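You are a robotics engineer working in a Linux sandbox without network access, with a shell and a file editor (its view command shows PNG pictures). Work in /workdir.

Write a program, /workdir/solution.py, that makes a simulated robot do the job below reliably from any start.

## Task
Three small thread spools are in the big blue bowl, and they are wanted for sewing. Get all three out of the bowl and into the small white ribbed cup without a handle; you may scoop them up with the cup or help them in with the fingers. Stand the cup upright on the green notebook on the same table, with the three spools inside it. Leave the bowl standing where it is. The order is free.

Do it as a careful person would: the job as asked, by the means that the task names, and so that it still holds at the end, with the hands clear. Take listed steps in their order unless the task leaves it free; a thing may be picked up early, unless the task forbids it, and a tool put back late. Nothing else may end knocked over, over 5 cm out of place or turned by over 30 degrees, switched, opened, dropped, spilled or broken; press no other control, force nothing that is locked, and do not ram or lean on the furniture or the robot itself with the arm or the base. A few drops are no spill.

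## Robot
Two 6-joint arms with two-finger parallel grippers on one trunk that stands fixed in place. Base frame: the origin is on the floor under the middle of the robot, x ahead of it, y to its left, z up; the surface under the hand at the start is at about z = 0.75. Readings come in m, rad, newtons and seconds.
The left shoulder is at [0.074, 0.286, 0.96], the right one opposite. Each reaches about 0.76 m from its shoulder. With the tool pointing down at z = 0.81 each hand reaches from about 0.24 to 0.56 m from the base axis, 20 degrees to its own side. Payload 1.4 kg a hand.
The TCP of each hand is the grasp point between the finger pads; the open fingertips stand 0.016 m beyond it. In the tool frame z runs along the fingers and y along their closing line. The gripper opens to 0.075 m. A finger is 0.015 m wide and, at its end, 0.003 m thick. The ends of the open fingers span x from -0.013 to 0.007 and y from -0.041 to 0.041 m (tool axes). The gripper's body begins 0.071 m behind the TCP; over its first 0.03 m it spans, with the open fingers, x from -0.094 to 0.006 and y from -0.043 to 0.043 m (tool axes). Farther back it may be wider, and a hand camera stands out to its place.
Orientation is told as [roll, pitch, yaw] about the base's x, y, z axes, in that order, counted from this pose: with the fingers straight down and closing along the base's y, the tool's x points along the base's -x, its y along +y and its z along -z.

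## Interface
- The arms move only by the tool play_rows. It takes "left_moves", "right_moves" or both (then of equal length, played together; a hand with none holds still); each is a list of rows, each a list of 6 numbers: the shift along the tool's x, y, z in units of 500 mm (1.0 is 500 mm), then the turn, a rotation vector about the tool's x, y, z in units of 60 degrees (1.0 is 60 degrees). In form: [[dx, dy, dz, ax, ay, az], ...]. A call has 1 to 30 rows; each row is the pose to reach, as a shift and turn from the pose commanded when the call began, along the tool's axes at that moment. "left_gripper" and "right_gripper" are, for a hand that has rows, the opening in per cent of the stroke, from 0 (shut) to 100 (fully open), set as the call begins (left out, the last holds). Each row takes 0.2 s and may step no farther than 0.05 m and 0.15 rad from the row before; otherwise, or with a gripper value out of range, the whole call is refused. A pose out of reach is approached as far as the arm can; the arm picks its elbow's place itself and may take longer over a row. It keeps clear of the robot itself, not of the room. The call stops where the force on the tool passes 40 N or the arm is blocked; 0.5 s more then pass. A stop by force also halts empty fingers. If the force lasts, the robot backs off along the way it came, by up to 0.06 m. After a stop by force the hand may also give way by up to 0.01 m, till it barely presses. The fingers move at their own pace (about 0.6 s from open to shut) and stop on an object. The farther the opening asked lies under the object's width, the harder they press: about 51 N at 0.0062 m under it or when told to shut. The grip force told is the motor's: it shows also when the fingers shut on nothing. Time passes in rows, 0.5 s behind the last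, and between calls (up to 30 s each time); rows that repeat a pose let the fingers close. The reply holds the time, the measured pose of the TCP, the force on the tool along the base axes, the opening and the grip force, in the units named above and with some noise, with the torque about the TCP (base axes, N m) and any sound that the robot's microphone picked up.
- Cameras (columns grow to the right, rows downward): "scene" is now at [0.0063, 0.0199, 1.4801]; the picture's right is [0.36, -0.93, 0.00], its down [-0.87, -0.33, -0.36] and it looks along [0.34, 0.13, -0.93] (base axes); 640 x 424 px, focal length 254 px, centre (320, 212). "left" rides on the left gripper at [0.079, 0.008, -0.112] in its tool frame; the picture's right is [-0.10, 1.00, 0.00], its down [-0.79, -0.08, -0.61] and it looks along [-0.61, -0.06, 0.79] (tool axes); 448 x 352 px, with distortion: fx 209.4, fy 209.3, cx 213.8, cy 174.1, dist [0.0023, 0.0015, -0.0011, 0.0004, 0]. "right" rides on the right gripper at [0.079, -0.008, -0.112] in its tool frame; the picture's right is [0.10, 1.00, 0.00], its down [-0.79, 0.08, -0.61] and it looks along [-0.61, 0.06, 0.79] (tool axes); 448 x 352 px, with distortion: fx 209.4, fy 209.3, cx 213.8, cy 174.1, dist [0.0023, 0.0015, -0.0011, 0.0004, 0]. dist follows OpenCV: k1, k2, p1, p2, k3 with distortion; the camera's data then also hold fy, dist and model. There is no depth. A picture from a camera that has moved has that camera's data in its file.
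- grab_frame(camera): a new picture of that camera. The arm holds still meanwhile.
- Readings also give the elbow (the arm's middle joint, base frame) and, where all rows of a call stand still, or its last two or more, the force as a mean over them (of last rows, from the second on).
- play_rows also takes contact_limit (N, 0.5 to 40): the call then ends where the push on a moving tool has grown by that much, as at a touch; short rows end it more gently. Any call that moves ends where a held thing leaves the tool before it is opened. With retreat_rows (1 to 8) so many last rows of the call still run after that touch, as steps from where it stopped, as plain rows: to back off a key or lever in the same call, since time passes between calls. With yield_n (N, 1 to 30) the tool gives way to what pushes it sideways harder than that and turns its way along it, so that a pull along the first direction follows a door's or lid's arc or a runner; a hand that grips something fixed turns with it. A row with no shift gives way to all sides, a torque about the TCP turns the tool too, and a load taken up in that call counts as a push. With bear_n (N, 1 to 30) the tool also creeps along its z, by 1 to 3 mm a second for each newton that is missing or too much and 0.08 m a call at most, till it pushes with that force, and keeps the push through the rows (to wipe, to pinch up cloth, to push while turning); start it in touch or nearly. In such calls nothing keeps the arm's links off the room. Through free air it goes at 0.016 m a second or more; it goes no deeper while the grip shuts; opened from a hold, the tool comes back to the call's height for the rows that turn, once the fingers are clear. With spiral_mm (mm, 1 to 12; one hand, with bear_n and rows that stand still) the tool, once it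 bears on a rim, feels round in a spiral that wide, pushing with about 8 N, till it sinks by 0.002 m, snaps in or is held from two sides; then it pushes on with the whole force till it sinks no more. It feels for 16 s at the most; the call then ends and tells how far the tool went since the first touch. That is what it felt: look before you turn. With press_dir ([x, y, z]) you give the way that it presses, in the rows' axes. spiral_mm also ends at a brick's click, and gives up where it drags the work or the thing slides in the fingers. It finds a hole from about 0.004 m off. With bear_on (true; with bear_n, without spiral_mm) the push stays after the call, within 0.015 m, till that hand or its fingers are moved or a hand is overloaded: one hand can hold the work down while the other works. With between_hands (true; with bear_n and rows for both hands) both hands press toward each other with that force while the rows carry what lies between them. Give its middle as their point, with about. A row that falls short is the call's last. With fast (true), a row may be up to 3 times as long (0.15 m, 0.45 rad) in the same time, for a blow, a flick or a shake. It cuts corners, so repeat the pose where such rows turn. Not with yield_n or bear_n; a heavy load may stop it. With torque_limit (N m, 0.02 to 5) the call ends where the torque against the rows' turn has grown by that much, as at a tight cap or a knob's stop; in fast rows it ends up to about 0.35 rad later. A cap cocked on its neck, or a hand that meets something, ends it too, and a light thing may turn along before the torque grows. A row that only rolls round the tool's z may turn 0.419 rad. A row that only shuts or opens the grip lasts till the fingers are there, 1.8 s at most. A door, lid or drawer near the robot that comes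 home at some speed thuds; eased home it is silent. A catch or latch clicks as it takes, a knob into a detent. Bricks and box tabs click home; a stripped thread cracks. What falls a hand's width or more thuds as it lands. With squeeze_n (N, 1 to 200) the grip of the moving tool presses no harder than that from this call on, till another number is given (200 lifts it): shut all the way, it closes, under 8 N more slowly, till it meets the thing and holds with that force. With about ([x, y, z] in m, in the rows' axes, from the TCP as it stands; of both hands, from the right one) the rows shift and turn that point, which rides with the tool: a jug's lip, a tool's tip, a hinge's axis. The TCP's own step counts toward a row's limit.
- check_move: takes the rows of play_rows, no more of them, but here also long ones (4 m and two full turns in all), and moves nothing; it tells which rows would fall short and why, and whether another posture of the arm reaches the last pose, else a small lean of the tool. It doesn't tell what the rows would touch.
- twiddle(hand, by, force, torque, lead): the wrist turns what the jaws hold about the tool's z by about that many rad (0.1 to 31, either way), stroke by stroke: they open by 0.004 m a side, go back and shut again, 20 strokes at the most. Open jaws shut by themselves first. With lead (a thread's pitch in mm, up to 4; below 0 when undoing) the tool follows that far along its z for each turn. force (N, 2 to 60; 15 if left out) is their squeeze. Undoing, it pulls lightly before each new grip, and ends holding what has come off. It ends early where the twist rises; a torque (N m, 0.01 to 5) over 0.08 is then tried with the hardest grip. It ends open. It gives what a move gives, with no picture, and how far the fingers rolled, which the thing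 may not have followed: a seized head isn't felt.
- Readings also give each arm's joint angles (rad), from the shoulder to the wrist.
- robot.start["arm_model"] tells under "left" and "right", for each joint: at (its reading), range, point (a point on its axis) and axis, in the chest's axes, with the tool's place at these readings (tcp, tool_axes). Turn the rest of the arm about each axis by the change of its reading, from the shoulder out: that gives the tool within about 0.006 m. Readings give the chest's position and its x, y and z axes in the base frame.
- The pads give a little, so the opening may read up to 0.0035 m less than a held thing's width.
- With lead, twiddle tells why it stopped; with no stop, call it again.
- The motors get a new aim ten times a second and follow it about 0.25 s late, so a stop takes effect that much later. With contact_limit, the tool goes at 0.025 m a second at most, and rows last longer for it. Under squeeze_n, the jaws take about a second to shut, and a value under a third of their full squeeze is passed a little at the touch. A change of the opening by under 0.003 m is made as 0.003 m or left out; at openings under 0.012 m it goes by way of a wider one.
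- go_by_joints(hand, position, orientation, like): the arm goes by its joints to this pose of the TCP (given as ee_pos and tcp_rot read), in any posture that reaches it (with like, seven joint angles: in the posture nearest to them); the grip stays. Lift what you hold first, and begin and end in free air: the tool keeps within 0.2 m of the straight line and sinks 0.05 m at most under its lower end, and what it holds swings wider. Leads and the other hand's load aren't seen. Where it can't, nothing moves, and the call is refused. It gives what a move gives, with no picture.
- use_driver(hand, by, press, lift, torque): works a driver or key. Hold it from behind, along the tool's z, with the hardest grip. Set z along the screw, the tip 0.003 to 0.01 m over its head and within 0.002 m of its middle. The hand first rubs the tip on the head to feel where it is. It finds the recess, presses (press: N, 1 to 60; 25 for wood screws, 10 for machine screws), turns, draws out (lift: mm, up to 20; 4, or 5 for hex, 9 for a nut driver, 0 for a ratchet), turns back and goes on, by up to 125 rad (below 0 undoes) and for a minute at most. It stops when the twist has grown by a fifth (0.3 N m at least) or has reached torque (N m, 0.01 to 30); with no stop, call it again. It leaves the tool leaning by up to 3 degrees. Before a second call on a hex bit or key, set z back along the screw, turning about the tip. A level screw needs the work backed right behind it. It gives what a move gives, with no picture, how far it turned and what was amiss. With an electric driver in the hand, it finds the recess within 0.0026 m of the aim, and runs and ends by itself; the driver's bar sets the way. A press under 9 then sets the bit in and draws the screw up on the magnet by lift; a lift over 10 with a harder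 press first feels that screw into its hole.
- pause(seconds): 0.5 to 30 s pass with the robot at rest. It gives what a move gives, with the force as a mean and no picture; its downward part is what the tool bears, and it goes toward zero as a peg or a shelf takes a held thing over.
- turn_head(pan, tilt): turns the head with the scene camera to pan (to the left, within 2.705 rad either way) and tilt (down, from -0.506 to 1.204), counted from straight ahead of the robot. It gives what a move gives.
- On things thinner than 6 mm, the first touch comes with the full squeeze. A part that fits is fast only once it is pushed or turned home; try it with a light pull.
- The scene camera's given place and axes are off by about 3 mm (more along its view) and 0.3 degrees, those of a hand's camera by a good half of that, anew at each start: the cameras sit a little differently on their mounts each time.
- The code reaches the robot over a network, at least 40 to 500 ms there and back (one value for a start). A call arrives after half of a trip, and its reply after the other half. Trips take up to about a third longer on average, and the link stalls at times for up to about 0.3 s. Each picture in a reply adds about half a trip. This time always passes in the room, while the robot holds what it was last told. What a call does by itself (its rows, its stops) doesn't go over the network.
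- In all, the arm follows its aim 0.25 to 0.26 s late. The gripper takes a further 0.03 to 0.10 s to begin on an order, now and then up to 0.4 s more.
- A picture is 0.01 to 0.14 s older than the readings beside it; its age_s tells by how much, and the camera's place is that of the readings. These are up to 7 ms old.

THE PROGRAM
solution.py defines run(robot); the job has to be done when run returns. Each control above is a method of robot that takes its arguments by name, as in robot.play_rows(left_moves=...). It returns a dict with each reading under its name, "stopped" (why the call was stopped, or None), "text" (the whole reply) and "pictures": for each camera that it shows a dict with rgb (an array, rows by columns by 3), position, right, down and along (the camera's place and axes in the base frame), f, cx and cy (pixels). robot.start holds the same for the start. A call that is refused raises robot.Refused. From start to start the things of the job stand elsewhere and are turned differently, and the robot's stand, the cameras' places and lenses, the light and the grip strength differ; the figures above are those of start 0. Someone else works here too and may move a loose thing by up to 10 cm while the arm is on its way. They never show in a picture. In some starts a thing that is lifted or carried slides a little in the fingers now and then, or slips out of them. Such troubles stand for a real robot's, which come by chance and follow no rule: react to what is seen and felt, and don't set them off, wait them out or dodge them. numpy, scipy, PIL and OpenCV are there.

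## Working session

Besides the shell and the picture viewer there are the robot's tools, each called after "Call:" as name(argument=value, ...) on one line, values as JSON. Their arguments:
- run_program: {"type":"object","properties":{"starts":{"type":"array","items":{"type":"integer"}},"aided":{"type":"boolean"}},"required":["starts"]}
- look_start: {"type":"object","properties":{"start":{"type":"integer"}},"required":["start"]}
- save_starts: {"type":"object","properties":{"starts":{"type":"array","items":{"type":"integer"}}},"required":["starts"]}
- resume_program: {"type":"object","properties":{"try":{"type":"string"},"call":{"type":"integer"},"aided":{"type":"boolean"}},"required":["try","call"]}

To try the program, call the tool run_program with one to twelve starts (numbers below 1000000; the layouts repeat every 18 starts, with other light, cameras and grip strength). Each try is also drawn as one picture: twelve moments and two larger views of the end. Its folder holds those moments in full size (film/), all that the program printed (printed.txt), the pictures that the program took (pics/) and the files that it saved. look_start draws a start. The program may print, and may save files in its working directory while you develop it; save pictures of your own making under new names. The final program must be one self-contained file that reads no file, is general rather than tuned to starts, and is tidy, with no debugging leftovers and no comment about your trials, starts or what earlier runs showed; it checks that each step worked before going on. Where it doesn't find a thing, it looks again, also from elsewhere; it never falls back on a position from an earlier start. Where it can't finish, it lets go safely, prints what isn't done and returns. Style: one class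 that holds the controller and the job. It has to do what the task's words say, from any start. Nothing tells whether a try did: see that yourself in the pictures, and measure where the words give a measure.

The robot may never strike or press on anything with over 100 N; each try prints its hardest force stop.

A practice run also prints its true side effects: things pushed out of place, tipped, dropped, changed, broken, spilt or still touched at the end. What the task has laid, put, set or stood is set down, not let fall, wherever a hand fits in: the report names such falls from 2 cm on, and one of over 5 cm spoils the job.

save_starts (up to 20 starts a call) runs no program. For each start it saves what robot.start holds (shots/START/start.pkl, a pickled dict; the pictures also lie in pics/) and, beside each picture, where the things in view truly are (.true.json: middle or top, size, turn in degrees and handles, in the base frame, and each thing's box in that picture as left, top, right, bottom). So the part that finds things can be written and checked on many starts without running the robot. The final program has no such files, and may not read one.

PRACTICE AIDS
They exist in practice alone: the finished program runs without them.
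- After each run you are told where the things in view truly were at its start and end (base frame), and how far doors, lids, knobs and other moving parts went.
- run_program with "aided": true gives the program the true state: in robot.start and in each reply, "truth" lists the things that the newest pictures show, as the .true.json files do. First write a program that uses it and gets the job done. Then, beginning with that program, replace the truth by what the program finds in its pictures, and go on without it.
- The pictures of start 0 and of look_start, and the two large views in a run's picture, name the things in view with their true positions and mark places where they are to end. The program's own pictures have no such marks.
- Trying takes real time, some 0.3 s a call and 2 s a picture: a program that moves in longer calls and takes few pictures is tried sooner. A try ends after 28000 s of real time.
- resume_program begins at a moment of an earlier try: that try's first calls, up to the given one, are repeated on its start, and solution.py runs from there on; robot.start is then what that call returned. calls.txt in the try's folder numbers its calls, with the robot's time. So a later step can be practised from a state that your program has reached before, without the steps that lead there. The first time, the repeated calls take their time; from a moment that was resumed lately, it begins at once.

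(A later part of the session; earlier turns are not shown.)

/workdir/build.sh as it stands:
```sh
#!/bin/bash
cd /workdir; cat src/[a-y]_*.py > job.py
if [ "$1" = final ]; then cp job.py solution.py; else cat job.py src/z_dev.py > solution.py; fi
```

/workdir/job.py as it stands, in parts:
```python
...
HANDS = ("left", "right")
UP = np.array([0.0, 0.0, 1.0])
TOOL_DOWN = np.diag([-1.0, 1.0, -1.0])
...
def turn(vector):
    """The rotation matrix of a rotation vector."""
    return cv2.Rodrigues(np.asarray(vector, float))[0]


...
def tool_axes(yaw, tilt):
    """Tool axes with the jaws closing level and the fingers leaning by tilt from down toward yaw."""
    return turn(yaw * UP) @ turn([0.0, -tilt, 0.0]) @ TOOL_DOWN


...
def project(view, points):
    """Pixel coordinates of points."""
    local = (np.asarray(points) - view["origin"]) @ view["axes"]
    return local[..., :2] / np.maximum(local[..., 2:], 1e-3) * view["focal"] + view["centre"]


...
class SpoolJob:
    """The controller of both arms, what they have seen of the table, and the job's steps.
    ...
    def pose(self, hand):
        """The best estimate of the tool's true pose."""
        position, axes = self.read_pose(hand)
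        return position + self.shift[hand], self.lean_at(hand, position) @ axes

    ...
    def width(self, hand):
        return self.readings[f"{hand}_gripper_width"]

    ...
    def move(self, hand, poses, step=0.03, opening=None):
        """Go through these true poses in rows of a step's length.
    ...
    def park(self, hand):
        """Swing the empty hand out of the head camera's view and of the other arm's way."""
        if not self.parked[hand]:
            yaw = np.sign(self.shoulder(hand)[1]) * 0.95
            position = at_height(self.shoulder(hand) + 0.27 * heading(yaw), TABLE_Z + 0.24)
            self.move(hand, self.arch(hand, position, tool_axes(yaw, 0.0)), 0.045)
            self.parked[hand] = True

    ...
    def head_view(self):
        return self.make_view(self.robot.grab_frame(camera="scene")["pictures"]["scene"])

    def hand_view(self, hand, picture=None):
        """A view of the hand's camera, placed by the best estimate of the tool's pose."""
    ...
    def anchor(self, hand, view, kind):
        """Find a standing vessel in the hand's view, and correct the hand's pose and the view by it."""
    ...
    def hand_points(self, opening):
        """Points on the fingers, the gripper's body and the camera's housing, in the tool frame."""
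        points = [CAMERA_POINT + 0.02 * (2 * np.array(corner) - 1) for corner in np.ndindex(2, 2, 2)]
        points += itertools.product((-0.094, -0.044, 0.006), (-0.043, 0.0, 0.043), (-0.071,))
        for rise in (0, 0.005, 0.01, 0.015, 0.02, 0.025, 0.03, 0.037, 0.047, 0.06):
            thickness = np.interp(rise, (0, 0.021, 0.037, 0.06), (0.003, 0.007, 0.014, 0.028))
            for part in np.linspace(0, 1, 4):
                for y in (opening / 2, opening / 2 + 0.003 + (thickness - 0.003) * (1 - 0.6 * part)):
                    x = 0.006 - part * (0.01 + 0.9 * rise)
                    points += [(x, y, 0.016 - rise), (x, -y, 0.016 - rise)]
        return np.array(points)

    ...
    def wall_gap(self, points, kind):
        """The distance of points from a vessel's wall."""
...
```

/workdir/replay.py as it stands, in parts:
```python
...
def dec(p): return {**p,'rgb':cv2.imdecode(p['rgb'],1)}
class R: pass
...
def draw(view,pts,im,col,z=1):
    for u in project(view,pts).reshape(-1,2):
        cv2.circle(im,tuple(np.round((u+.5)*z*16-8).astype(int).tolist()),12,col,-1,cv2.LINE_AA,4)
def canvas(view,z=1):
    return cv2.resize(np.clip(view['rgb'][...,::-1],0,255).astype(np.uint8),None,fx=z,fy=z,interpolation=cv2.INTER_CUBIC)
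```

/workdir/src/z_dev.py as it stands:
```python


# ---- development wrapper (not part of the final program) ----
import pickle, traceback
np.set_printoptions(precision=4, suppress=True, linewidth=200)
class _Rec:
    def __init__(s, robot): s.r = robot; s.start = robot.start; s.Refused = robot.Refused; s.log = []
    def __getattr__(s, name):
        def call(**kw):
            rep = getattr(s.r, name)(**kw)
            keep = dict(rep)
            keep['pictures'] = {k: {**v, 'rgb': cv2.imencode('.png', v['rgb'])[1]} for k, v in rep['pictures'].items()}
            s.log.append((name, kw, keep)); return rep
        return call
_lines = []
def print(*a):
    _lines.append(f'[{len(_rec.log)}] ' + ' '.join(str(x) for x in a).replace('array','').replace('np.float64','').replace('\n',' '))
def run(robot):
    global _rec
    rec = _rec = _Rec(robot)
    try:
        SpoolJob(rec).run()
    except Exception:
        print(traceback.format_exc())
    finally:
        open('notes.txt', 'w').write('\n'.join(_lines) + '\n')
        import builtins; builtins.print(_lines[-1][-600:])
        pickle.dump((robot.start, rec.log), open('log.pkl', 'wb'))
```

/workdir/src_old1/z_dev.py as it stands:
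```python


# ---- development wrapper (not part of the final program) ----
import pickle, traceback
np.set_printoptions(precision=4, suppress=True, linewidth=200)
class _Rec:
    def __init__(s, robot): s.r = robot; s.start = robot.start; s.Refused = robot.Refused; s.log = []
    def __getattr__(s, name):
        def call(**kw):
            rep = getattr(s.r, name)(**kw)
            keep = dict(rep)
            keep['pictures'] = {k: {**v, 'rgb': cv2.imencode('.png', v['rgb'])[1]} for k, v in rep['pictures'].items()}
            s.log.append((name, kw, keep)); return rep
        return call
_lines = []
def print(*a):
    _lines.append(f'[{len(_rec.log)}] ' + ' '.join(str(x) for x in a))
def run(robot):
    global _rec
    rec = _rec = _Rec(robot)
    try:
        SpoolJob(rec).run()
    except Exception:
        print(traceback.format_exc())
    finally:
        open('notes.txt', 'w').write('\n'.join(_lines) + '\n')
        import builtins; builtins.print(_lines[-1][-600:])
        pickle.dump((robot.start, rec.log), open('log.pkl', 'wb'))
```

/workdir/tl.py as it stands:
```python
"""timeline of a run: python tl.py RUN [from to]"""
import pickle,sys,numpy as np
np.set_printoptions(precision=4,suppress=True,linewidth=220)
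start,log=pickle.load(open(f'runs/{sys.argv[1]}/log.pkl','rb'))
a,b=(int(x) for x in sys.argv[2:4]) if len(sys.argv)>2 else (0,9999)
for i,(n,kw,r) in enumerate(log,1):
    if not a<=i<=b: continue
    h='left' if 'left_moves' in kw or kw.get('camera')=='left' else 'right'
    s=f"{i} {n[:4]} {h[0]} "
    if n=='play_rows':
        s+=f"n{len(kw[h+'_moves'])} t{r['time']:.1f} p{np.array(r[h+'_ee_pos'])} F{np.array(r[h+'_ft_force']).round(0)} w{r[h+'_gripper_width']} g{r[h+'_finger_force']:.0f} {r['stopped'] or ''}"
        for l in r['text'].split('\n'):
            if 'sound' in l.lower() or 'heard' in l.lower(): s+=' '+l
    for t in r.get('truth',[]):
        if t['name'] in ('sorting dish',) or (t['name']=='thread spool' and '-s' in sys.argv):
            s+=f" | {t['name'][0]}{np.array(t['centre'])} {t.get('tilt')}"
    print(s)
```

View /tmp/m.png

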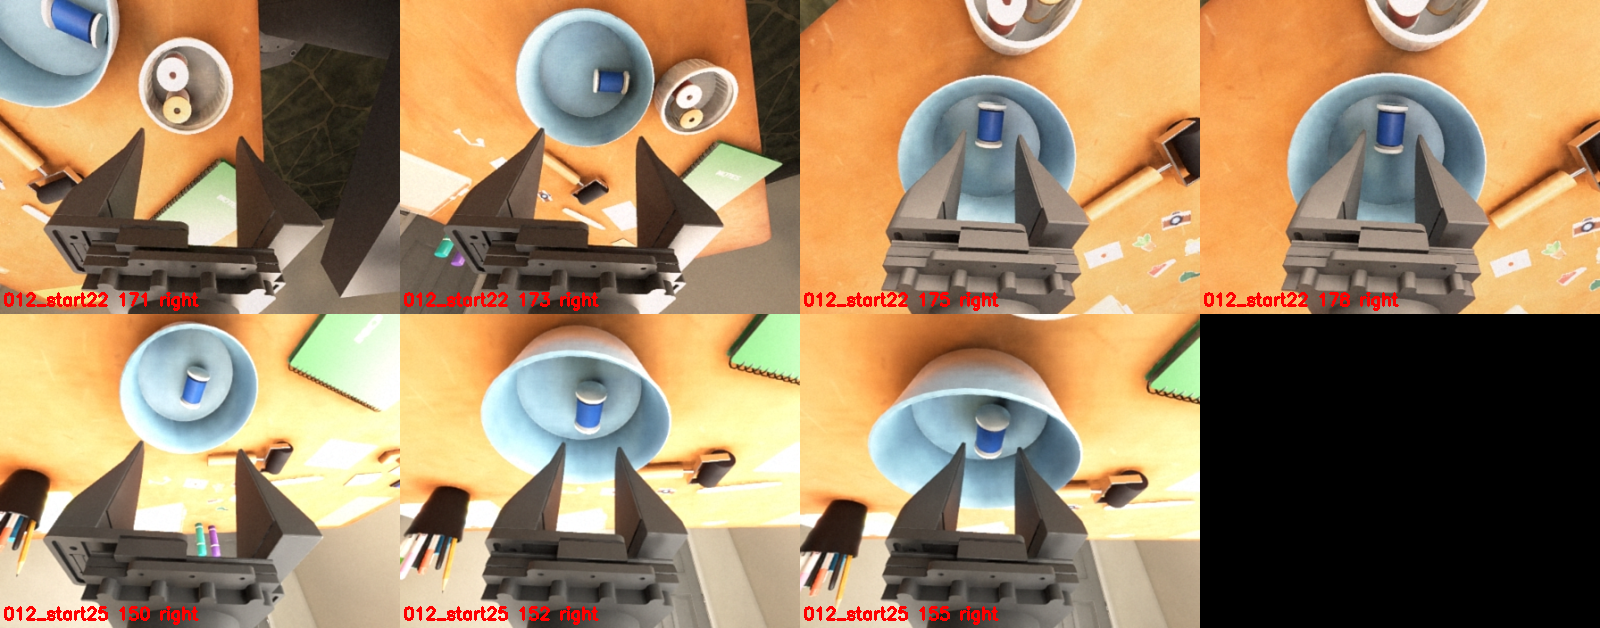

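```bash
cd /workdir && cat > /tmp/a.py <<'EOF'
import pickle,sys,numpy as np
sys.path.insert(0,'/workdir')
from job import *
np.set_printoptions(precision=4,suppress=True,linewidth=220)
for run,calls in (('012_start22',(181,182,187)),('012_start25',(161,162,163))):
    start,log=pickle.load(open(f'runs/{run}/log.pkl','rb'))
    for c in calls:
        r=log[c-1][2]; A=Rotation.from_euler('xyz',r['right_tcp_rot']).as_matrix()@TOOL_DOWN
        print(run,c,r['right_ee_pos'],'x',A[:,0],'y',A[:,1],'z',A[:,2],r['right_joint angles'])
        print([(t['name'],t['centre'],t.get('tilt'),t.get('size')) for t in r['truth'] if t['name'] in('washing bowl',) or t.get('tilt',0)>45 and 'spool' in t['name']])
print(log[161][2]['text'][:900])
print([t for t in r['truth'] if 'spool' in t['name']][-1])
EOF
python /tmp/a.py; awk -F'[][]' '$2>=189' runs/012_start21/notes.txt | cut -c1-220 | head -22; python tl.py 012_start21 196 225 -s | grep play | cut -c1-230
```

```text
012_start22 181 [0.4321, -0.088, 0.8119] x [-0.7256  0.5796  0.3709] y [0.6312 0.7753 0.0232] z [-0.2741  0.251  -0.9284] [0.311, 1.026, 0.0, 1.082, 1.229, 1.241, 0.958]
[('thread spool', [0.425, -0.08, 0.768], 90, [0.028, 0.028, 0.043]), ('washing bowl', [0.45, -0.1, 0.781], 0, [0.15, 0.146, 0.063])]
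012_start22 182 [0.4333, -0.0881, 0.7982] x [-0.7239  0.5794  0.3746] y [0.6303 0.7761 0.0176] z [-0.2806  0.2489 -0.927 ] [0.311, 1.061, 0.0, 1.077, 1.208, 1.243, 0.955]
[('thread spool', [0.425, -0.08, 0.769], 90, [0.028, 0.028, 0.043]), ('washing bowl', [0.45, -0.1, 0.782], 1, [0.15, 0.146, 0.063])]
012_start22 187 [0.4351, -0.0883, 0.7954] x [-0.7273  0.5822  0.3635] y [0.6315 0.775  0.0224] z [-0.2687  0.2458 -0.9313] [0.312, 1.058, 0.0, 1.087, 1.187, 1.25, 0.96]
[('thread spool', [0.423, -0.083, 0.771], 92, [0.028, 0.028, 0.043]), ('washing bowl', [0.451, -0.101, 0.783], 2, [0.15, 0.146, 0.063])]
012_start25 161 [0.4897, -0.0924, 0.7706] x [-0.9447  0.1293 -0.3012] y [0.1251 0.9916 0.0334] z [ 0.303  -0.0061 -0.953 ] [0.449, 0.876, 0.0, 1.408, 0.581, 1.709, 0.562]
[('thread spool', [0.5, -0.09, 0.768], 90, [0.028, 0.028, 0.043]), ('washing bowl', [0.5, -0.1, 0.781], 0, [0.15, 0.146, 0.063])]
012_start25 162 [0.4904, -0.0922, 0.7708] x [-0.9444  0.1292 -0.3022] y [0.1244 0.9916 0.0353] z [ 0.3042 -0.0043 -0.9526] [0.449, 0.876, 0.0, 1.408, 0.578, 1.709, 0.56]
[('thread spool', [0.498, -0.089, 0.768], 89, [0.028, 0.028, 0.043]), ('washing bowl', [0.5, -0.1, 0.781], 0, [0.15, 0.146, 0.063])]
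012_start25 163 [0.4905, -0.0925, 0.7709] x [-0.9442  0.1311 -0.3022] y [0.1264 0.9914 0.0353] z [ 0.3042 -0.0049 -0.9526] [0.449, 0.878, 0.0, 1.407, 0.579, 1.707, 0.56]
[('thread spool', [0.498, -0.087, 0.768], 90, [0.028, 0.028, 0.043]), ('washing bowl', [0.5, -0.1, 0.781], 0, [0.15, 0.146, 0.063])]
time: 193.1
left_ee_pos: [0.2167, 0.524, 0.9888]
left_tcp_rot: [0.002, 0.007, 0.949]
left_ft_force: [-0.3, -0.4, 0.4]
left_ft_torque: [0.0, -0.01, 0.01]
left_gripper_width: 0.0751
left_finger_force: 0.0
left_joint angles: [-0.958, 0.18, 0.0, 1.595, 1.374, 1.573, -0.009]
left_elbow: [0.099, 0.3552, 1.22]
right_ee_pos: [0.4904, -0.0922, 0.7708]
right_tcp_rot: [0.037, -0.307, -0.136]
right_ft_force: [0.9, 1.2, -0.7]
right_ft_torque: [0.0, 0.01, 0.0]
right_gripper_width: 0.0157
right_finger_force: 58.0
right_joint angles: [0.449, 0.876, 0.0, 1.408, 0.578, 1.709, 0.56]
right_elbow: [0.2613, -0.203, 1.1291]
right joints allow a turn about the tool's z of: [1.396, -2.618]
chest position: [-0.0001, 0.0, 0.96]
chest axes: [[1.0, 0.0, 0.0], [0.0, 1.0, 0.0], [0.0, 0.0, 1.0]]
head pan, tilt: [0.0, 1.049]
{'name': 'thread spool', 'centre': [0.498, -0.087, 0.768], 'size': [0.028, 0.028, 0.043], 'yaw': 85.0, 'tilt': 90, 'foot_top_z': [0.751, 0.785]}
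[189] stray places [([0.4  , 0.084, 0.75 ]), ([ 0.332, -0.104,  0.75 ]), ([0.356, 0.7  , 0.75 ]), ([ 0.372, -0.136,  0.75 ]), ([0.392, 0.032, 0.75 ])] [np.float32(125.622955), np.float32(73.70711), np.float32(68.57117), 
[191] loading place [ 0.368 -0.04   0.75 ] cup [ 0.3711 -0.0533  0.796 ] True
[191] pick (([0.404 , 0.0866, 0.7563]), ([0.042 , 0.9975, 0.0576])) gap 0.00598633779327695 9.531344605701927
[196] home 0.034 [ 0.0018  0.0075 -0.0154] [ 0.0057  0.011  -0.0068] [-0.0008 -0.0001  0.0001]
[199] home 0.034 [-0.0009 -0.0052 -0.0031] [ 0.0057  0.011  -0.0068] [0.0006 0.0004 0.0004]
[201] home 0.034 [-0.0004 -0.0019  0.0002] [ 0.0057  0.011  -0.0068] [-0.0003 -0.      0.0002]
[204] left -0.000882182250413921 [ 0.0007 -0.0005  0.0009]
[205] slot [-0.0182  0.0091 -0.0395] gap -0.0033330008673897304 8.142114949015786 held (([-0.0098,  0.    ,  0.0121]), ([ 0.8069,  0.    , -0.5901]))
[210] home 0.053 [-0.0092 -0.0026 -0.022 ] [ 0.0134  0.0158 -0.0078] [-0.0004 -0.0002 -0.0009]
[213] home 0.053 [-0.0019  0.0045 -0.0041] [ 0.0149  0.0111 -0.0045] [-0.     -0.0001  0.0002]
[215] home 0.053 [0.0024 0.0013 0.0016] [ 0.0125  0.0097 -0.0059] [0.0006 0.0005 0.0003]
[219] left 4.612615544719034e-05 [ 0.0004  0.0008 -0.    ]
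[223] home 0.024 [-0.0004 -0.0013 -0.0002] [ 0.0132  0.0118 -0.0057] [ 0.0005 -0.0024  0.0019]
[227] left 0.013703216513578864 [-0.0034 -0.0002 -0.0137]
[231] down [0.0031 0.0004 0.0003] [0.0, -3.5, 6.2]
[237] inspect cup [(([ 0.0101, -0.0215, -0.017 ]), ([-0.,  0.,  1.])), (([ 0.0201,  0.0132, -0.017 ]), ([ 0., -0.,  1.])), (([-0.0102,  0.0068, -0.017 ]), ([-0., -0.,  1.]))]
[244] inspect cup [(([ 0.0199,  0.0129, -0.017 ]), ([ 0., -0.,  1.])), (([ 0.0092, -0.0214, -0.017 ]), ([ 0., -0.,  1.])), (([-0.0133,  0.0065, -0.017 ]), ([0., 0., 1.]))]
[244] pinch [-0.0288 -0.0284 -0.0099] gap 0.002451220004252663 2.1685105670968587
[249] home 0.04 [ 0.0024 -0.0023 -0.0151] [ 0.0111  0.0121 -0.0083] [-0.0008  0.0012 -0.0016]
[252] home 0.04 [-0.0003  0.0009 -0.0008] [ 0.0106  0.0124 -0.0091] [ 0.0002  0.0005 -0.0006]
[257] left 0.0010496819243320799 [ 0.001  0.    -0.001]
[261] held cup (([-0.0084,  0.041 , -0.0056]), ([-0.3388,  0.0094, -0.9408])) 0.0062
196 play l n1 t250.5 p[0.4012 0.0981 0.8112] F[ 3. -1.  1.] w0.041 g0  | t[ 0.376 -0.075  0.779] 0 | s[ 0.367 -0.054  0.773] 0 | t[ 0.38  -0.041  0.779] 0 | t[0.402 0.082 0.764] 90
198 play l n1 t251.5 p[0.4016 0.0915 0.8079] F[-3.  2.  2.] w0.041 g0  | t[ 0.376 -0.075  0.779] 0 | s[ 0.367 -0.054  0.773] 0 | t[ 0.38  -0.041  0.779] 0 | t[0.402 0.082 0.764] 90
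199 play l n1 t252.3 p[0.3997 0.0925 0.8077] F[-3.  1. -2.] w0.041 g0  | t[ 0.376 -0.075  0.779] 0 | s[ 0.367 -0.054  0.773] 0 | t[ 0.38  -0.041  0.779] 0 | t[0.402 0.082 0.764] 90
201 play l n1 t253.2 p[0.3996 0.0906 0.8077] F[ 7. -2. -3.] w0.041 g0  | t[ 0.376 -0.075  0.779] 0 | s[ 0.367 -0.054  0.773] 0 | t[ 0.38  -0.041  0.779] 0 | t[0.402 0.082 0.764] 90
202 play l n1 t254.0 p[0.3986 0.0911 0.7953] F[-1. -0.  3.] w0.041 g0  | t[ 0.376 -0.075  0.779] 0 | s[ 0.367 -0.054  0.773] 0 | t[ 0.38  -0.041  0.779] 0 | t[0.402 0.082 0.764] 90
203 play l n1 t254.7 p[0.3995 0.0897 0.7832] F[ 3. -0.  0.] w0.041 g0  | t[ 0.376 -0.075  0.779] 0 | s[ 0.367 -0.054  0.773] 0 | t[ 0.38  -0.041  0.779] 0 | t[0.402 0.082 0.764] 90
204 play l n1 t255.5 p[0.3986 0.0911 0.773 ] F[ 0. -1.  1.] w0.041 g0  | t[ 0.376 -0.075  0.779] 0 | s[ 0.367 -0.054  0.773] 0 | t[ 0.38  -0.041  0.779] 0 | t[0.402 0.082 0.764] 90
205 play l n3 t256.6 p[0.3984 0.091  0.7726] F[ 0.  0. -0.] w0.0267 g52  | t[ 0.376 -0.075  0.779] 0 | s[ 0.367 -0.054  0.773] 0 | t[ 0.38  -0.041  0.779] 0 | t[0.401 0.081 0.764] 90
206 play l n5 t261.0 p[0.4002 0.091  0.8579] F[-1. -1. -3.] w0.0267 g52  | t[ 0.376 -0.075  0.779] 0 | s[ 0.367 -0.054  0.773] 0 | t[ 0.38  -0.041  0.779] 0 | t[0.402 0.081 0.848] 90
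207 play l n14 t264.5 p[ 0.352  -0.0547  0.8798] F[ 2. -3.  1.] w0.0267 g52  | t[ 0.376 -0.075  0.779] 0 | s[ 0.367 -0.054  0.773] 0 | t[ 0.38  -0.041  0.779] 0 | t[ 0.358 -0.049  0.858] 149
209 play l n2 t266.1 p[ 0.3418 -0.0593  0.8584] F[-3.  8. -1.] w0.0267 g52  | t[ 0.376 -0.075  0.779] 0 | s[ 0.367 -0.054  0.773] 0 | t[ 0.38  -0.041  0.779] 0 | t[ 0.349 -0.053  0.838] 152
210 play l n1 t266.9 p[ 0.3432 -0.0571  0.8587] F[-2.  4.  0.] w0.0267 g52  | t[ 0.376 -0.075  0.779] 0 | s[ 0.367 -0.054  0.773] 0 | t[ 0.38  -0.041  0.779] 0 | t[ 0.349 -0.052  0.838] 152
212 play l n1 t268.2 p[ 0.3413 -0.053   0.8514] F[  4. -10.  -1.] w0.0267 g52  | t[ 0.376 -0.075  0.779] 0 | s[ 0.367 -0.054  0.773] 0 | t[ 0.38  -0.041  0.779] 0 | t[ 0.348 -0.046  0.829] 152
213 play l n1 t269.0 p[ 0.3413 -0.0525  0.8544] F[ 2. -7. -1.] w0.0267 g52  | t[ 0.376 -0.075  0.779] 0 | s[ 0.367 -0.054  0.773] 0 | t[ 0.38  -0.041  0.779] 0 | t[ 0.348 -0.046  0.832] 152
215 play l n2 t270.5 p[ 0.3431 -0.0517  0.8557] F[ 3. -6.  0.] w0.0267 g52  | t[ 0.376 -0.075  0.779] 0 | s[ 0.367 -0.054  0.773] 0 | t[ 0.38  -0.041  0.779] 0 | t[ 0.348 -0.047  0.834] 149
216 play l n1 t271.2 p[ 0.3453 -0.0513  0.8481] F[-0. -1.  2.] w0.0267 g52  | t[ 0.376 -0.075  0.779] 0 | s[ 0.367 -0.054  0.773] 0 | t[ 0.38  -0.041  0.779] 0 | t[ 0.35  -0.047  0.828] 149
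217 play l n1 t272.0 p[ 0.3426 -0.0518  0.8458] F[-1.  5.  0.] w0.0267 g52  | t[ 0.376 -0.075  0.779] 0 | s[ 0.367 -0.054  0.773] 0 | t[ 0.38  -0.041  0.779] 0 | t[ 0.35  -0.046  0.825] 149
218 play l n1 t272.8 p[ 0.3436 -0.0501  0.8352] F[-1.  0.  2.] w0.0267 g52  | t[ 0.376 -0.075  0.779] 0 | s[ 0.367 -0.054  0.773] 0 | t[ 0.38  -0.041  0.779] 0 | t[ 0.349 -0.045  0.815] 149
219 play l n1 t273.5 p[ 0.3433 -0.052   0.827 ] F[ 2. -5.  0.] w0.0267 g52  | t[ 0.376 -0.075  0.779] 0 | s[ 0.367 -0.054  0.773] 0 | t[ 0.38  -0.041  0.779] 0 | t[ 0.349 -0.046  0.806] 149
221 play l n1 t274.9 p[ 0.342  -0.0537  0.8262] F[-2.  7.  1.] w0.0267 g52  | t[ 0.376 -0.075  0.779] 0 | s[ 0.367 -0.054  0.773] 0 | t[ 0.38  -0.041  0.779] 0 | t[ 0.35  -0.047  0.805] 151
222 play l n1 t275.7 p[ 0.3438 -0.0546  0.827 ] F[-0.  0.  1.] w0.0267 g52  | t[ 0.376 -0.075  0.779] 0 | s[ 0.367 -0.054  0.773] 0 | t[ 0.38  -0.041  0.779] 0 | t[ 0.351 -0.048  0.806] 151
223 play l n1 t276.4 p[ 0.3424 -0.0509  0.8249] F[ 2. -6. -2.] w0.0267 g52  | t[ 0.375 -0.075  0.779] 0 | s[ 0.367 -0.054  0.773] 0 | t[ 0.38  -0.041  0.779] 0 | t[ 0.349 -0.045  0.803] 151
224 play l n1 t277.2 p[ 0.3436 -0.0533  0.8183] F[-3.  7.  4.] w0.0267 g52  | t[ 0.375 -0.075  0.779] 0 | s[ 0.367 -0.054  0.773] 0 | t[ 0.381 -0.041  0.779] 0 | t[ 0.351 -0.046  0.798] 151
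225 play l n1 t278.0 p[ 0.3452 -0.0536  0.8187] F[-1.  1.  3.] w0.0267 g52  | t[ 0.375 -0.075  0.779] 0 | s[ 0.367 -0.054  0.773] 0 | t[ 0.382 -0.041  0.78 ] 1 | t[ 0.352 -0.047  0.798] 152
```

```bash
cd /workdir && cat devlib.py | head -50; cat replay.py | head -40; python - <<'EOF'
import pickle,numpy as np
s,l=pickle.load(open('runs/012_start22/log.pkl','rb'))
print(s['arm_model']['right']['range'])
EOF
```

```text
import numpy as np, pickle
from scipy.spatial.transform import Rotation as Rot
np.set_printoptions(precision=4,suppress=True,linewidth=160)
R0=np.diag([-1.,1,-1])
def rotv(v): return Rot.from_rotvec(v).as_matrix()
def logr(R): return Rot.from_matrix(R).as_rotvec()
def rpy2R(r): return Rot.from_euler('xyz',r).as_matrix()@R0
def R2rpy(R): return Rot.from_matrix(R@R0).as_euler('xyz')
def tool(yaw,tilt,side=0.): return rotv([0,0,yaw])@rotv([side,0,0])@rotv([0,-tilt,0])@R0
BASE={'left':np.array([0.06,0.3]),'right':np.array([0.06,-0.3])}
def az(h,p): d=np.array(p[:2])-BASE[h]; return np.arctan2(d[1],d[0])
class Dev:
    def __init__(s,robot):
        s.r=robot; s.st=robot.start; s.log=[]; s.truth=robot.start.get('truth')
        s.cmd={h:s.pose(h) for h in BASE}
    def pose(s,h): return np.array(s.st[h+'_ee_pos']),rpy2R(s.st[h+'_tcp_rot'])
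    def take(s,rep,tag):
        s.st={**s.st,**rep}
        if rep.get('truth'): s.truth=rep['truth']
        s.log.append((tag,rep)); 
        if rep['stopped']: print('STOP',tag,rep['stopped'])
        return rep
    def things(s,name):
        t=s.truth['things'] if isinstance(s.truth,dict) else s.truth
        return [a for a in t if a['name']==name]
    def rows(s,h,p,R,n=None,step=0.04):
        p0,Rc=s.cmd[h]
        d=Rc.T@(p-p0); w=logr(Rc.T@R)
        n=n or max(1,int(np.ceil(max(np.linalg.norm(d)/step,np.linalg.norm(w)/0.12))))
        return [list(map(float,np.r_[d*k/n/0.5,w*k/n/(np.pi/3)])) for k in range(1,n+1)]
    def move(s,h,p,R,grip=None,hold=0,step=0.04,tag='move',**kw):
        p=np.array(p,float)
        rows=s.rows(h,p,R,step=step); rows+=[rows[-1]]*hold
        kw[h+'_moves']=rows
        if grip is not None: kw[h+'_gripper']=grip
        rep=s.take(s.r.play_rows(**kw),tag); s.cmd[h]=(p,R)
        pm,Rm=s.pose(h)
        print(tag,h,'t',rep['time'],'cmd',p,'err mm',np.round((pm-p)*1000,1),'deg',np.round(np.degrees(logr(Rm@R.T)),1),'F',rep[h+'_ft_force'],'w',rep[h+'_gripper_width'],rep[h+'_finger_force'],list(rep.get('pictures',{})))
        if rep['stopped']: s.cmd[h]=(pm,Rm)
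        return rep
    def grab(s,c,tag=None): return s.take(s.r.grab_frame(camera=c),tag or 'grab '+c)
    def save(s): pickle.dump(s.log,open('log.pkl','wb'))
"""Re-create hand views from logged runs (anchored by truth rim), for testing the vision offline."""
import pickle,sys,numpy as np,cv2,glob
import job
from job import *
np.set_printoptions(precision=4,suppress=True,linewidth=220)
def dec(p): return {**p,'rgb':cv2.imdecode(p['rgb'],1)}
class R: pass
def views(run):
    start,log=pickle.load(open(f'runs/{run}/log.pkl','rb'))
    r=R(); r.start=start; j=SpoolJob(r)
    for h in HANDS: j.hand_view(h,start['pictures'][h])
    for i,(n,kw,rep) in enumerate(log,1):
        j.readings.update(rep)
        if n=='grab_frame' and kw['camera']!='scene':
            h=kw['camera']; tr=rep.get('truth',[])
            for t in tr:
                k={'washing bowl':'bowl','sorting dish':'cup'}.get(t['name'])
                if k: j.rims[k]=np.array(t['centre'])+VESSELS[k]['height']/2*UP
            yield i,j,h,dec(rep['pictures'][h]),tr
def draw(view,pts,im,col,z=1):
    for u in project(view,pts).reshape(-1,2):
        cv2.circle(im,tuple(np.round((u+.5)*z*16-8).astype(int).tolist()),12,col,-1,cv2.LINE_AA,4)
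def canvas(view,z=1):
    return cv2.resize(np.clip(view['rgb'][...,::-1],0,255).astype(np.uint8),None,fx=z,fy=z,interpolation=cv2.INTER_CUBIC)
[[-2.58309, 3.01942], [-1.53589, 2.05949], [0.0, 0.0], [0.03491, 3.05433], [-1.53589, 1.53589], [0.03491, 3.10669], [-2.05949, 2.05949]]
```

```bash
cd /workdir && python - <<'EOF'
import re
p='src/d_job.py'; s=open(p).read()
s=s.replace('''        points += itertools.product((-0.094, -0.044, 0.006), (-0.043, 0.0, 0.043), (-0.071,))
        for rise in (0, 0.005, 0.01, 0.015, 0.02, 0.025, 0.03, 0.037, 0.047, 0.06):
''','''        points += itertools.product(np.linspace(-0.094, 0.006, 8), np.linspace(-0.043, 0.043, 7), (-0.071,))
        for rise in np.linspace(0, 0.085, 17):
''')
open(p,'w').write(s)
EOF
./build.sh; cat > /tmp/a.py <<'EOF'
import pickle,sys,numpy as np
sys.path.insert(0,'/workdir')
from job import *
from replay import *
start,log=pickle.load(open('runs/012_start22/log.pkl','rb'))
r=R(); r.start=start; j=SpoolJob(r)
for h in HANDS: j.hand_view(h,start['pictures'][h])
for view_call,calls in ((178,range(181,188)),(195,range(195,200)),(209,range(209,216)),(248,range(248,254))):
  while log[view_call-1][0]!='grab_frame': view_call-=1
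  rep=log[view_call-1][2]; j.readings.update(rep)
  j.rims['bowl']=np.array([t['centre'] for t in rep['truth'] if t['name']=='washing bowl'][0])+0.0315*UP
  v=j.hand_view('right',dec(rep['pictures']['right'])); j.anchor('right',v,'bowl')
  for c in calls:
    rep=log[c-1][2]; j.readings.update(rep); p,A=j.pose('right'); pts=j.hand_points(0.041); g=j.wall_gap(p+pts@A.T,'bowl')
    print(c,p,A[:,2],'gap %.4f'%g.min(),pts[g.argmin()],[(t['centre'],t['tilt']) for t in rep['truth'] if t['name']=='washing bowl'],rep['right_ft_force'])
EOF
python /tmp/a.py
```

```text
Traceback (most recent call last):
  File "/tmp/a.py", line 12, in <module>
    v=j.hand_view('right',dec(rep['pictures']['right'])); j.anchor('right',v,'bowl')
                                                          ~~~~~~~~^^^^^^^^^^^^^^^^^^
  File "/workdir/job.py", line 592, in anchor
    raise RuntimeError(f"the {kind} is not seen where it was")
RuntimeError: the bowl is not seen where it was
```

```bash
cd /workdir && cat > /tmp/a.py <<'EOF'
import pickle,sys,numpy as np
sys.path.insert(0,'/workdir')
from job import *
from replay import *
start,log=pickle.load(open('runs/012_start22/log.pkl','rb'))
r=R(); r.start=start; j=SpoolJob(r)
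for h in HANDS: j.hand_view(h,start['pictures'][h])
for c in range(173,217):
    n,kw,rep=log[c-1]; j.readings.update(rep)
    B=[t for t in rep['truth'] if t['name']=='washing bowl']
    if not B: continue
    if n=='grab_frame' and kw['camera']=='right':
        j.rims['bowl']=np.array(B[0]['centre'])+0.0315*UP
        v=j.hand_view('right',dec(rep['pictures']['right']))
        try: j.anchor('right',v,'bowl')
        except RuntimeError as e: print(e)
        print(c,'anchor',j.support,j.shift['right'],j.lean['right'])
    elif n=='play_rows' and 'right_moves' in kw:
        p,A=j.pose('right'); pts=j.hand_points(0.041); g=j.wall_gap(p+pts@A.T,'bowl')
        print(c,p,A[:,2],'gap %.4f'%g.min(),pts[g.argmin()],B[0]['centre'],B[0]['tilt'],rep['right_ft_force'])
EOF
python /tmp/a.py
```

```text
the bowl is not seen where it was
173 anchor 0.325 [0. 0. 0.] [0. 0. 0.]
174 [ 0.4318 -0.088   0.8307] [-0.2812  0.2451 -0.9278] gap 0.0300 [ 0.006  -0.0235  0.016 ] [0.45, -0.1, 0.781] 0 [-4.3, -1.8, 0.7]
175 anchor 0.64 [ 0.0001  0.002  -0.0032] [-0.0277 -0.016   0.    ]
176 [ 0.4317 -0.0855  0.8065] [-0.2521  0.2328 -0.9393] gap 0.0204 [-0.0614 -0.0335 -0.0478] [0.45, -0.1, 0.781] 0 [0.3, 0.2, 1.6]
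177 [ 0.4324 -0.0855  0.8111] [-0.2465  0.2336 -0.9406] gap 0.0245 [-0.0614 -0.0335 -0.0478] [0.45, -0.1, 0.781] 0 [9.8, 2.0, -2.1]
178 anchor 0.62 [-0.0007  0.0019 -0.0045] [-0.0415 -0.0229  0.    ]
179 [ 0.4339 -0.0853  0.8099] [-0.229   0.2324 -0.9453] gap 0.0241 [-0.0614 -0.0335 -0.0478] [0.45, -0.1, 0.781] 0 [-7.9, -2.4, 1.4]
180 [ 0.431  -0.0859  0.809 ] [-0.2451  0.2259 -0.9428] gap 0.0233 [-0.0614 -0.0335 -0.0478] [0.45, -0.1, 0.781] 0 [-6.4, -2.0, 0.1]
181 [ 0.4314 -0.0861  0.8074] [-0.2362  0.2278 -0.9446] gap 0.0220 [-0.0614 -0.0335 -0.0478] [0.45, -0.1, 0.781] 0 [0.7, 1.7, -1.0]
182 [ 0.4326 -0.0862  0.7937] [-0.2428  0.2257 -0.9435] gap 0.0101 [-0.0662 -0.0335 -0.0531] [0.45, -0.1, 0.782] 1 [-3.4, -0.4, 3.6]
183 [ 0.4331 -0.0852  0.7944] [-0.2361  0.2264 -0.945 ] gap 0.0113 [-0.0662 -0.0335 -0.0531] [0.45, -0.1, 0.781] 0 [3.6, 0.1, -0.8]
184 [ 0.4333 -0.0862  0.7931] [-0.2373  0.2264 -0.9447] gap 0.0096 [-0.0662 -0.0335 -0.0531] [0.45, -0.1, 0.781] 0 [-8.5, -1.8, 5.9]
185 [ 0.4335 -0.0853  0.793 ] [-0.2355  0.2271 -0.945 ] gap 0.0100 [-0.0662 -0.0335 -0.0531] [0.45, -0.1, 0.781] 0 [0.7, 0.6, 5.5]
186 [ 0.4339 -0.0858  0.7918] [-0.2345  0.2254 -0.9456] gap 0.0088 [-0.0662 -0.0335 -0.0531] [0.45, -0.1, 0.782] 1 [-2.6, -0.6, 9.5]
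187 [ 0.4344 -0.0864  0.7909] [-0.2308  0.2224 -0.9472] gap 0.0081 [-0.0662 -0.0335 -0.0531] [0.451, -0.101, 0.783] 2 [7.0, 1.0, 11.5]
188 [ 0.4354 -0.0871  0.844 ] [-0.2309  0.2223 -0.9473] gap 0.0379 [0.006  0.0235 0.016 ] [0.45, -0.103, 0.781] 0 [-1.8, -1.0, -1.8]
191 [0.344  0.0119 0.8642] [ 0.0037 -0.051  -0.9987] gap 0.0669 [ 0.0027 -0.0235  0.016 ] [0.45, -0.103, 0.781] 0 [-3.6, -2.5, -0.2]
192 anchor 0.545 [ 0.0016  0.0037 -0.0054] [-0.0487 -0.0269  0.    ]
193 [ 0.4413 -0.0958  0.9069] [ 0.1241  0.0657 -0.9901] gap 0.0865 [0.006  0.0235 0.016 ] [0.45, -0.103, 0.781] 0 [4.5, 3.0, 2.2]
194 anchor 1.02 [-0.0002  0.0015  0.0007] [-0.0402 -0.0228 -0.    ]
195 [ 0.4276 -0.0981  0.832 ] [-0.349   0.5104 -0.786 ] gap 0.0142 [-0.0614 -0.0335 -0.0478] [0.45, -0.103, 0.781] 0 [-2.7, 0.0, 1.3]
196 anchor 0.63 [-0.0015  0.003  -0.0021] [-0.0879  0.0217  0.0014]
197 [ 0.4298 -0.1     0.8305] [-0.3487  0.5301 -0.7729] gap 0.0107 [-0.0566 -0.0331 -0.0424] [0.452, -0.105, 0.787] 6 [-3.4, -1.5, 10.1]
198 [ 0.4296 -0.1003  0.8302] [-0.3512  0.5276 -0.7735] gap 0.0104 [-0.0566 -0.0331 -0.0424] [0.452, -0.105, 0.787] 6 [-4.8, -3.1, 9.9]
199 [ 0.4278 -0.0994  0.8208] [-0.3565  0.5285 -0.7705] gap 0.0012 [-0.0614 -0.0335 -0.0478] [0.449, -0.1, 0.804] 26 [-2.3, -3.0, 9.9]
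the bowl is not seen where it was
200 anchor 0.49 [-0.0015  0.003  -0.0021] [-0.0879  0.0217  0.0014]
201 [ 0.4293 -0.096   0.876 ] [-0.3533  0.5307 -0.7704] gap 0.0325 [-0.0566 -0.0331 -0.0424] [0.444, -0.086, 0.781] 0 [2.1, 1.1, -1.5]
204 [0.3492 0.0111 0.8627] [ 0.0089 -0.1141 -0.9934] gap 0.0519 [-0.004  -0.0235  0.016 ] [0.444, -0.086, 0.781] 0 [1.3, 1.9, 0.8]
205 anchor 0.595 [ 0.0005  0.003  -0.0026] [-0.0404 -0.0181  0.0002]
206 [ 0.4362 -0.0834  0.9043] [ 0.1139  0.0539 -0.992 ] gap 0.0872 [0.006  0.0235 0.016 ] [0.444, -0.086, 0.781] 0 [-3.5, -2.7, -0.8]
207 anchor 1.01 [-0.0006  0.0014  0.0003] [-0.0385 -0.0234  0.0001]
208 [ 0.4317 -0.124   0.8343] [-0.323   0.5198 -0.7909] gap 0.0071 [-0.0279 -0.0261 -0.0106] [0.444, -0.085, 0.782] 0 [-3.2, 0.2, 1.9]
209 anchor 0.8 [-0.0025  0.002  -0.0031] [-0.0502 -0.0035  0.0006]
210 [ 0.4318 -0.1221  0.8311] [-0.331   0.5489 -0.7675] gap 0.0030 [-0.0279 -0.0261 -0.0106] [0.444, -0.085, 0.781] 0 [-2.5, -0.9, 8.5]
211 [ 0.4309 -0.1218  0.8307] [-0.3304  0.5556 -0.763 ] gap 0.0026 [-0.0279 -0.0261 -0.0106] [0.443, -0.084, 0.782] 1 [5.4, -2.4, 8.7]
212 [ 0.4308 -0.1217  0.8308] [-0.3303  0.5612 -0.7589] gap 0.0026 [-0.0279 -0.0261 -0.0106] [0.444, -0.084, 0.782] 1 [-2.3, -0.7, 9.2]
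213 anchor 0.79 [-0.0019  0.0005 -0.0003] [-0.0474  0.0032  0.0008]
214 [ 0.4282 -0.1207  0.815 ] [-0.3188  0.5296 -0.786 ] gap -0.0020 [-0.0279 -0.0261 -0.0106] [0.432, -0.078, 0.809] 35 [-1.6, -0.7, 3.9]
215 [ 0.4315 -0.1231  0.804 ] [-0.3198  0.5261 -0.788 ] gap -0.0019 [-0.0231 -0.0251 -0.0053] [0.429, -0.086, 0.816] 49 [-6.5, -0.1, 2.2]
216 [ 0.4309 -0.1228  0.8068] [-0.3153  0.5211 -0.7931] gap -0.0016 [-0.0053 -0.0286 -0.0106] [0.425, -0.085, 0.815] 47 [7.3, 0.6, -2.5]
```

```bash
cd /workdir && cat > x_side.py <<'EOF'


class SpoolJob(SpoolJob):
    def run(s):
        for hand in HANDS:
            s.hand_view(hand, s.robot.start["pictures"][hand])
        s.park("right"); s.park("left")
        for tilt, opening in ((0.0, 0.041), (0.0, 0.075)):
            s.move("right", [(np.array([0.38, -0.12, 0.9]), tool_axes(0.0, tilt))], 0.04, opening)
            s.move("left", [(np.array([0.33, 0.07, 0.95]), turn([-0.0, 0, -np.pi / 2]) @ tool_axes(0.0, 1.3) )], 0.04)
            s.hand_view("left"); s.head_view()
        s.move("right", [(np.array([0.38, -0.12, 0.9]), tool_axes(1.2, 0.0))], 0.04, 0.041)
        s.hand_view("left"); s.head_view()
        print("ok")
EOF
cat job.py x_side.py src/z_dev.py > solution.py; python - <<'EOF'
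import sys; sys.path.insert(0,'/workdir')
from job import *
np.set_printoptions(precision=3,suppress=True)
A=turn([0,0,-np.pi/2])@tool_axes(0,1.3); print(A, A@np.array([-.61,0,.79]), np.array([0.33, 0.07, 0.95])+A@[.079,0,-.112])
A=turn([0,0,-np.pi/2])@tool_axes(0,0.8); print(A, A@np.array([-.61,0,.79]), np.array([0.33, 0.07, 0.95])+A@[.079,0,-.112])
EOF
```

```text
[[-0.     1.     0.   ]
 [ 0.267  0.    -0.964]
 [-0.964  0.    -0.267]] [ 0.    -0.924  0.376] [0.33  0.199 0.904]
[[-0.     1.     0.   ]
 [ 0.697  0.    -0.717]
 [-0.717  0.    -0.697]] [ 0.    -0.992 -0.113] [0.33  0.205 0.971]
```

```bash
cd /workdir && sed -i 's/np.array(\[0.33, 0.07, 0.95\])/np.array([0.36, 0.04, 0.92])/; s/tool_axes(0.0, 1.3)/tool_axes(0.0, 0.8)/; s/\[0.38, -0.12, 0.9\]/[0.34, -0.1, 0.9]/g' x_side.py && sed -i 's/turn(\[-0.0, 0, -np.pi \/ 2\])/turn([0, 0, -1.5])/' x_side.py && cat job.py x_side.py src/z_dev.py > solution.py
```

```text
(no output)
```

Call:
run_program(starts=[0], aided=true)

```text
start 0: the program ran to its end; ended at 22 s after 14 calls; force stops 0; side effects: none; picture: runs/013_start0/film.png
truly, at the start (base frame, m): thread spool middle [0.52, -0.08, 0.775], turned 90.0 degrees; sorting dish middle [0.417, -0.238, 0.773], turned 96.0 degrees; thread spool middle [0.52, -0.02, 0.775], turned 90.0 degrees; thread spool middle [0.47, -0.05, 0.775], turned 90.0 degrees; notebook middle [0.427, 0.272, 0.756], turned 79.0 degrees; washing bowl middle [0.5, -0.05, 0.781], turned 90.0 degrees; rubber roller middle [0.634, 0.084, 0.762], turned 98.0 degrees; roller drum middle [0.625, 0.15, 0.766], turned to 0.6 degrees (shut 0.0, open 360.0); felt pen cap middle [0.681, -0.315, 0.888], turned -141.0 degrees; felt pen cap middle [0.681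, -0.334, 0.894], turned -91.0 degrees
truly, at the end (base frame, m): thread spool middle [0.52, -0.08, 0.775], turned 90.0 degrees; sorting dish middle [0.417, -0.238, 0.773], turned 96.0 degrees; thread spool middle [0.52, -0.02, 0.775], turned 90.0 degrees; thread spool middle [0.47, -0.05, 0.775], turned 90.0 degrees; notebook middle [0.427, 0.272, 0.756], turned 79.0 degrees; washing bowl middle [0.5, -0.05, 0.781], turned 90.0 degrees; rubber roller middle [0.634, 0.084, 0.762], turned 98.0 degrees; roller drum middle [0.625, 0.15, 0.766], turned to 0.6 degrees (shut 0.0, open 360.0); gel pen cap middle [0.692, -0.297, 0.882], turned 172.0 degrees; felt pen cap middle [0.681, -0.315, 0.888], turned -141.0 degrees; envelope cut-out middle [0.735, 0.004, 0.75], its own corners [[0.748, -0.023, 0.75], [0.755, 0.028, 0.751], [0.722, 0.033, 0.751], [0.715, -0.019, 0.75]], 100% lying open; ballpoint pen cap middle [0.706, -0.287, 0.876], turned 127.0 degrees; lamp cut-out middle [0.726, -0.076, 0.75], its own corners [[0.736, -0.103, 0.75], [0.739, -0.071, 0.75], [0.708, -0.064, 0.75], [0.721, -0.1, 0.75]], 100% lying open; felt pen cap middle [0.681, -0.334, 0.894], turned -91.0 degrees; camera cut-out middle [0.734, 0.115, 0.75], its own corners [[0.742, 0.093, 0.75], [0.751, 0.13, 0.751], [0.729, 0.136, 0.751], [0.72, 0.099, 0.75]], 100% lying open; felt pen middle [0.69, -0.316, 0.827], turned -141.0 degrees
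truly, parts that move: roller drum turns from 0 (shut) to 360 (open) degrees: 0.6 at the start, 0.6 to 0.6 on the way, 0.6 at the end
[14] ok
```

```bash
cd /workdir && ./build.sh; cat > /tmp/a.py <<'EOF'
import pickle,sys,numpy as np
sys.path.insert(0,'/workdir')
from job import *
from replay import *
start,log=pickle.load(open('runs/013_start0/log.pkl','rb'))
r=R(); r.start=start; j=SpoolJob(r)
for h in HANDS: j.hand_view(h,start['pictures'][h])
ims=[]
for n,kw,rep in log:
    j.readings.update(rep)
    if n=='grab_frame' and kw['camera']=='left':
        v=j.hand_view('left',dec(rep['pictures']['left'])); p,A=j.pose('right'); pts=j.hand_points(j.width('right'))
        im=canvas(v,3); raw=im.copy()
        # slide the model onto the near fingertip later by eye
        draw(v,p+pts@A.T,im,(0,0,255),3); c=(project(v,p)*3).astype(int)
        x0=max(c[0]-330,0); y0=max(c[1]-500,0); ims.append(np.vstack([cv2.resize(a[y0:y0+620,x0:x0+560],(560,620)) for a in (raw,im)]))
cv2.imwrite('/tmp/m.png',np.hstack(ims))
EOF
python /tmp/a.py
```

```text
(no output)
```

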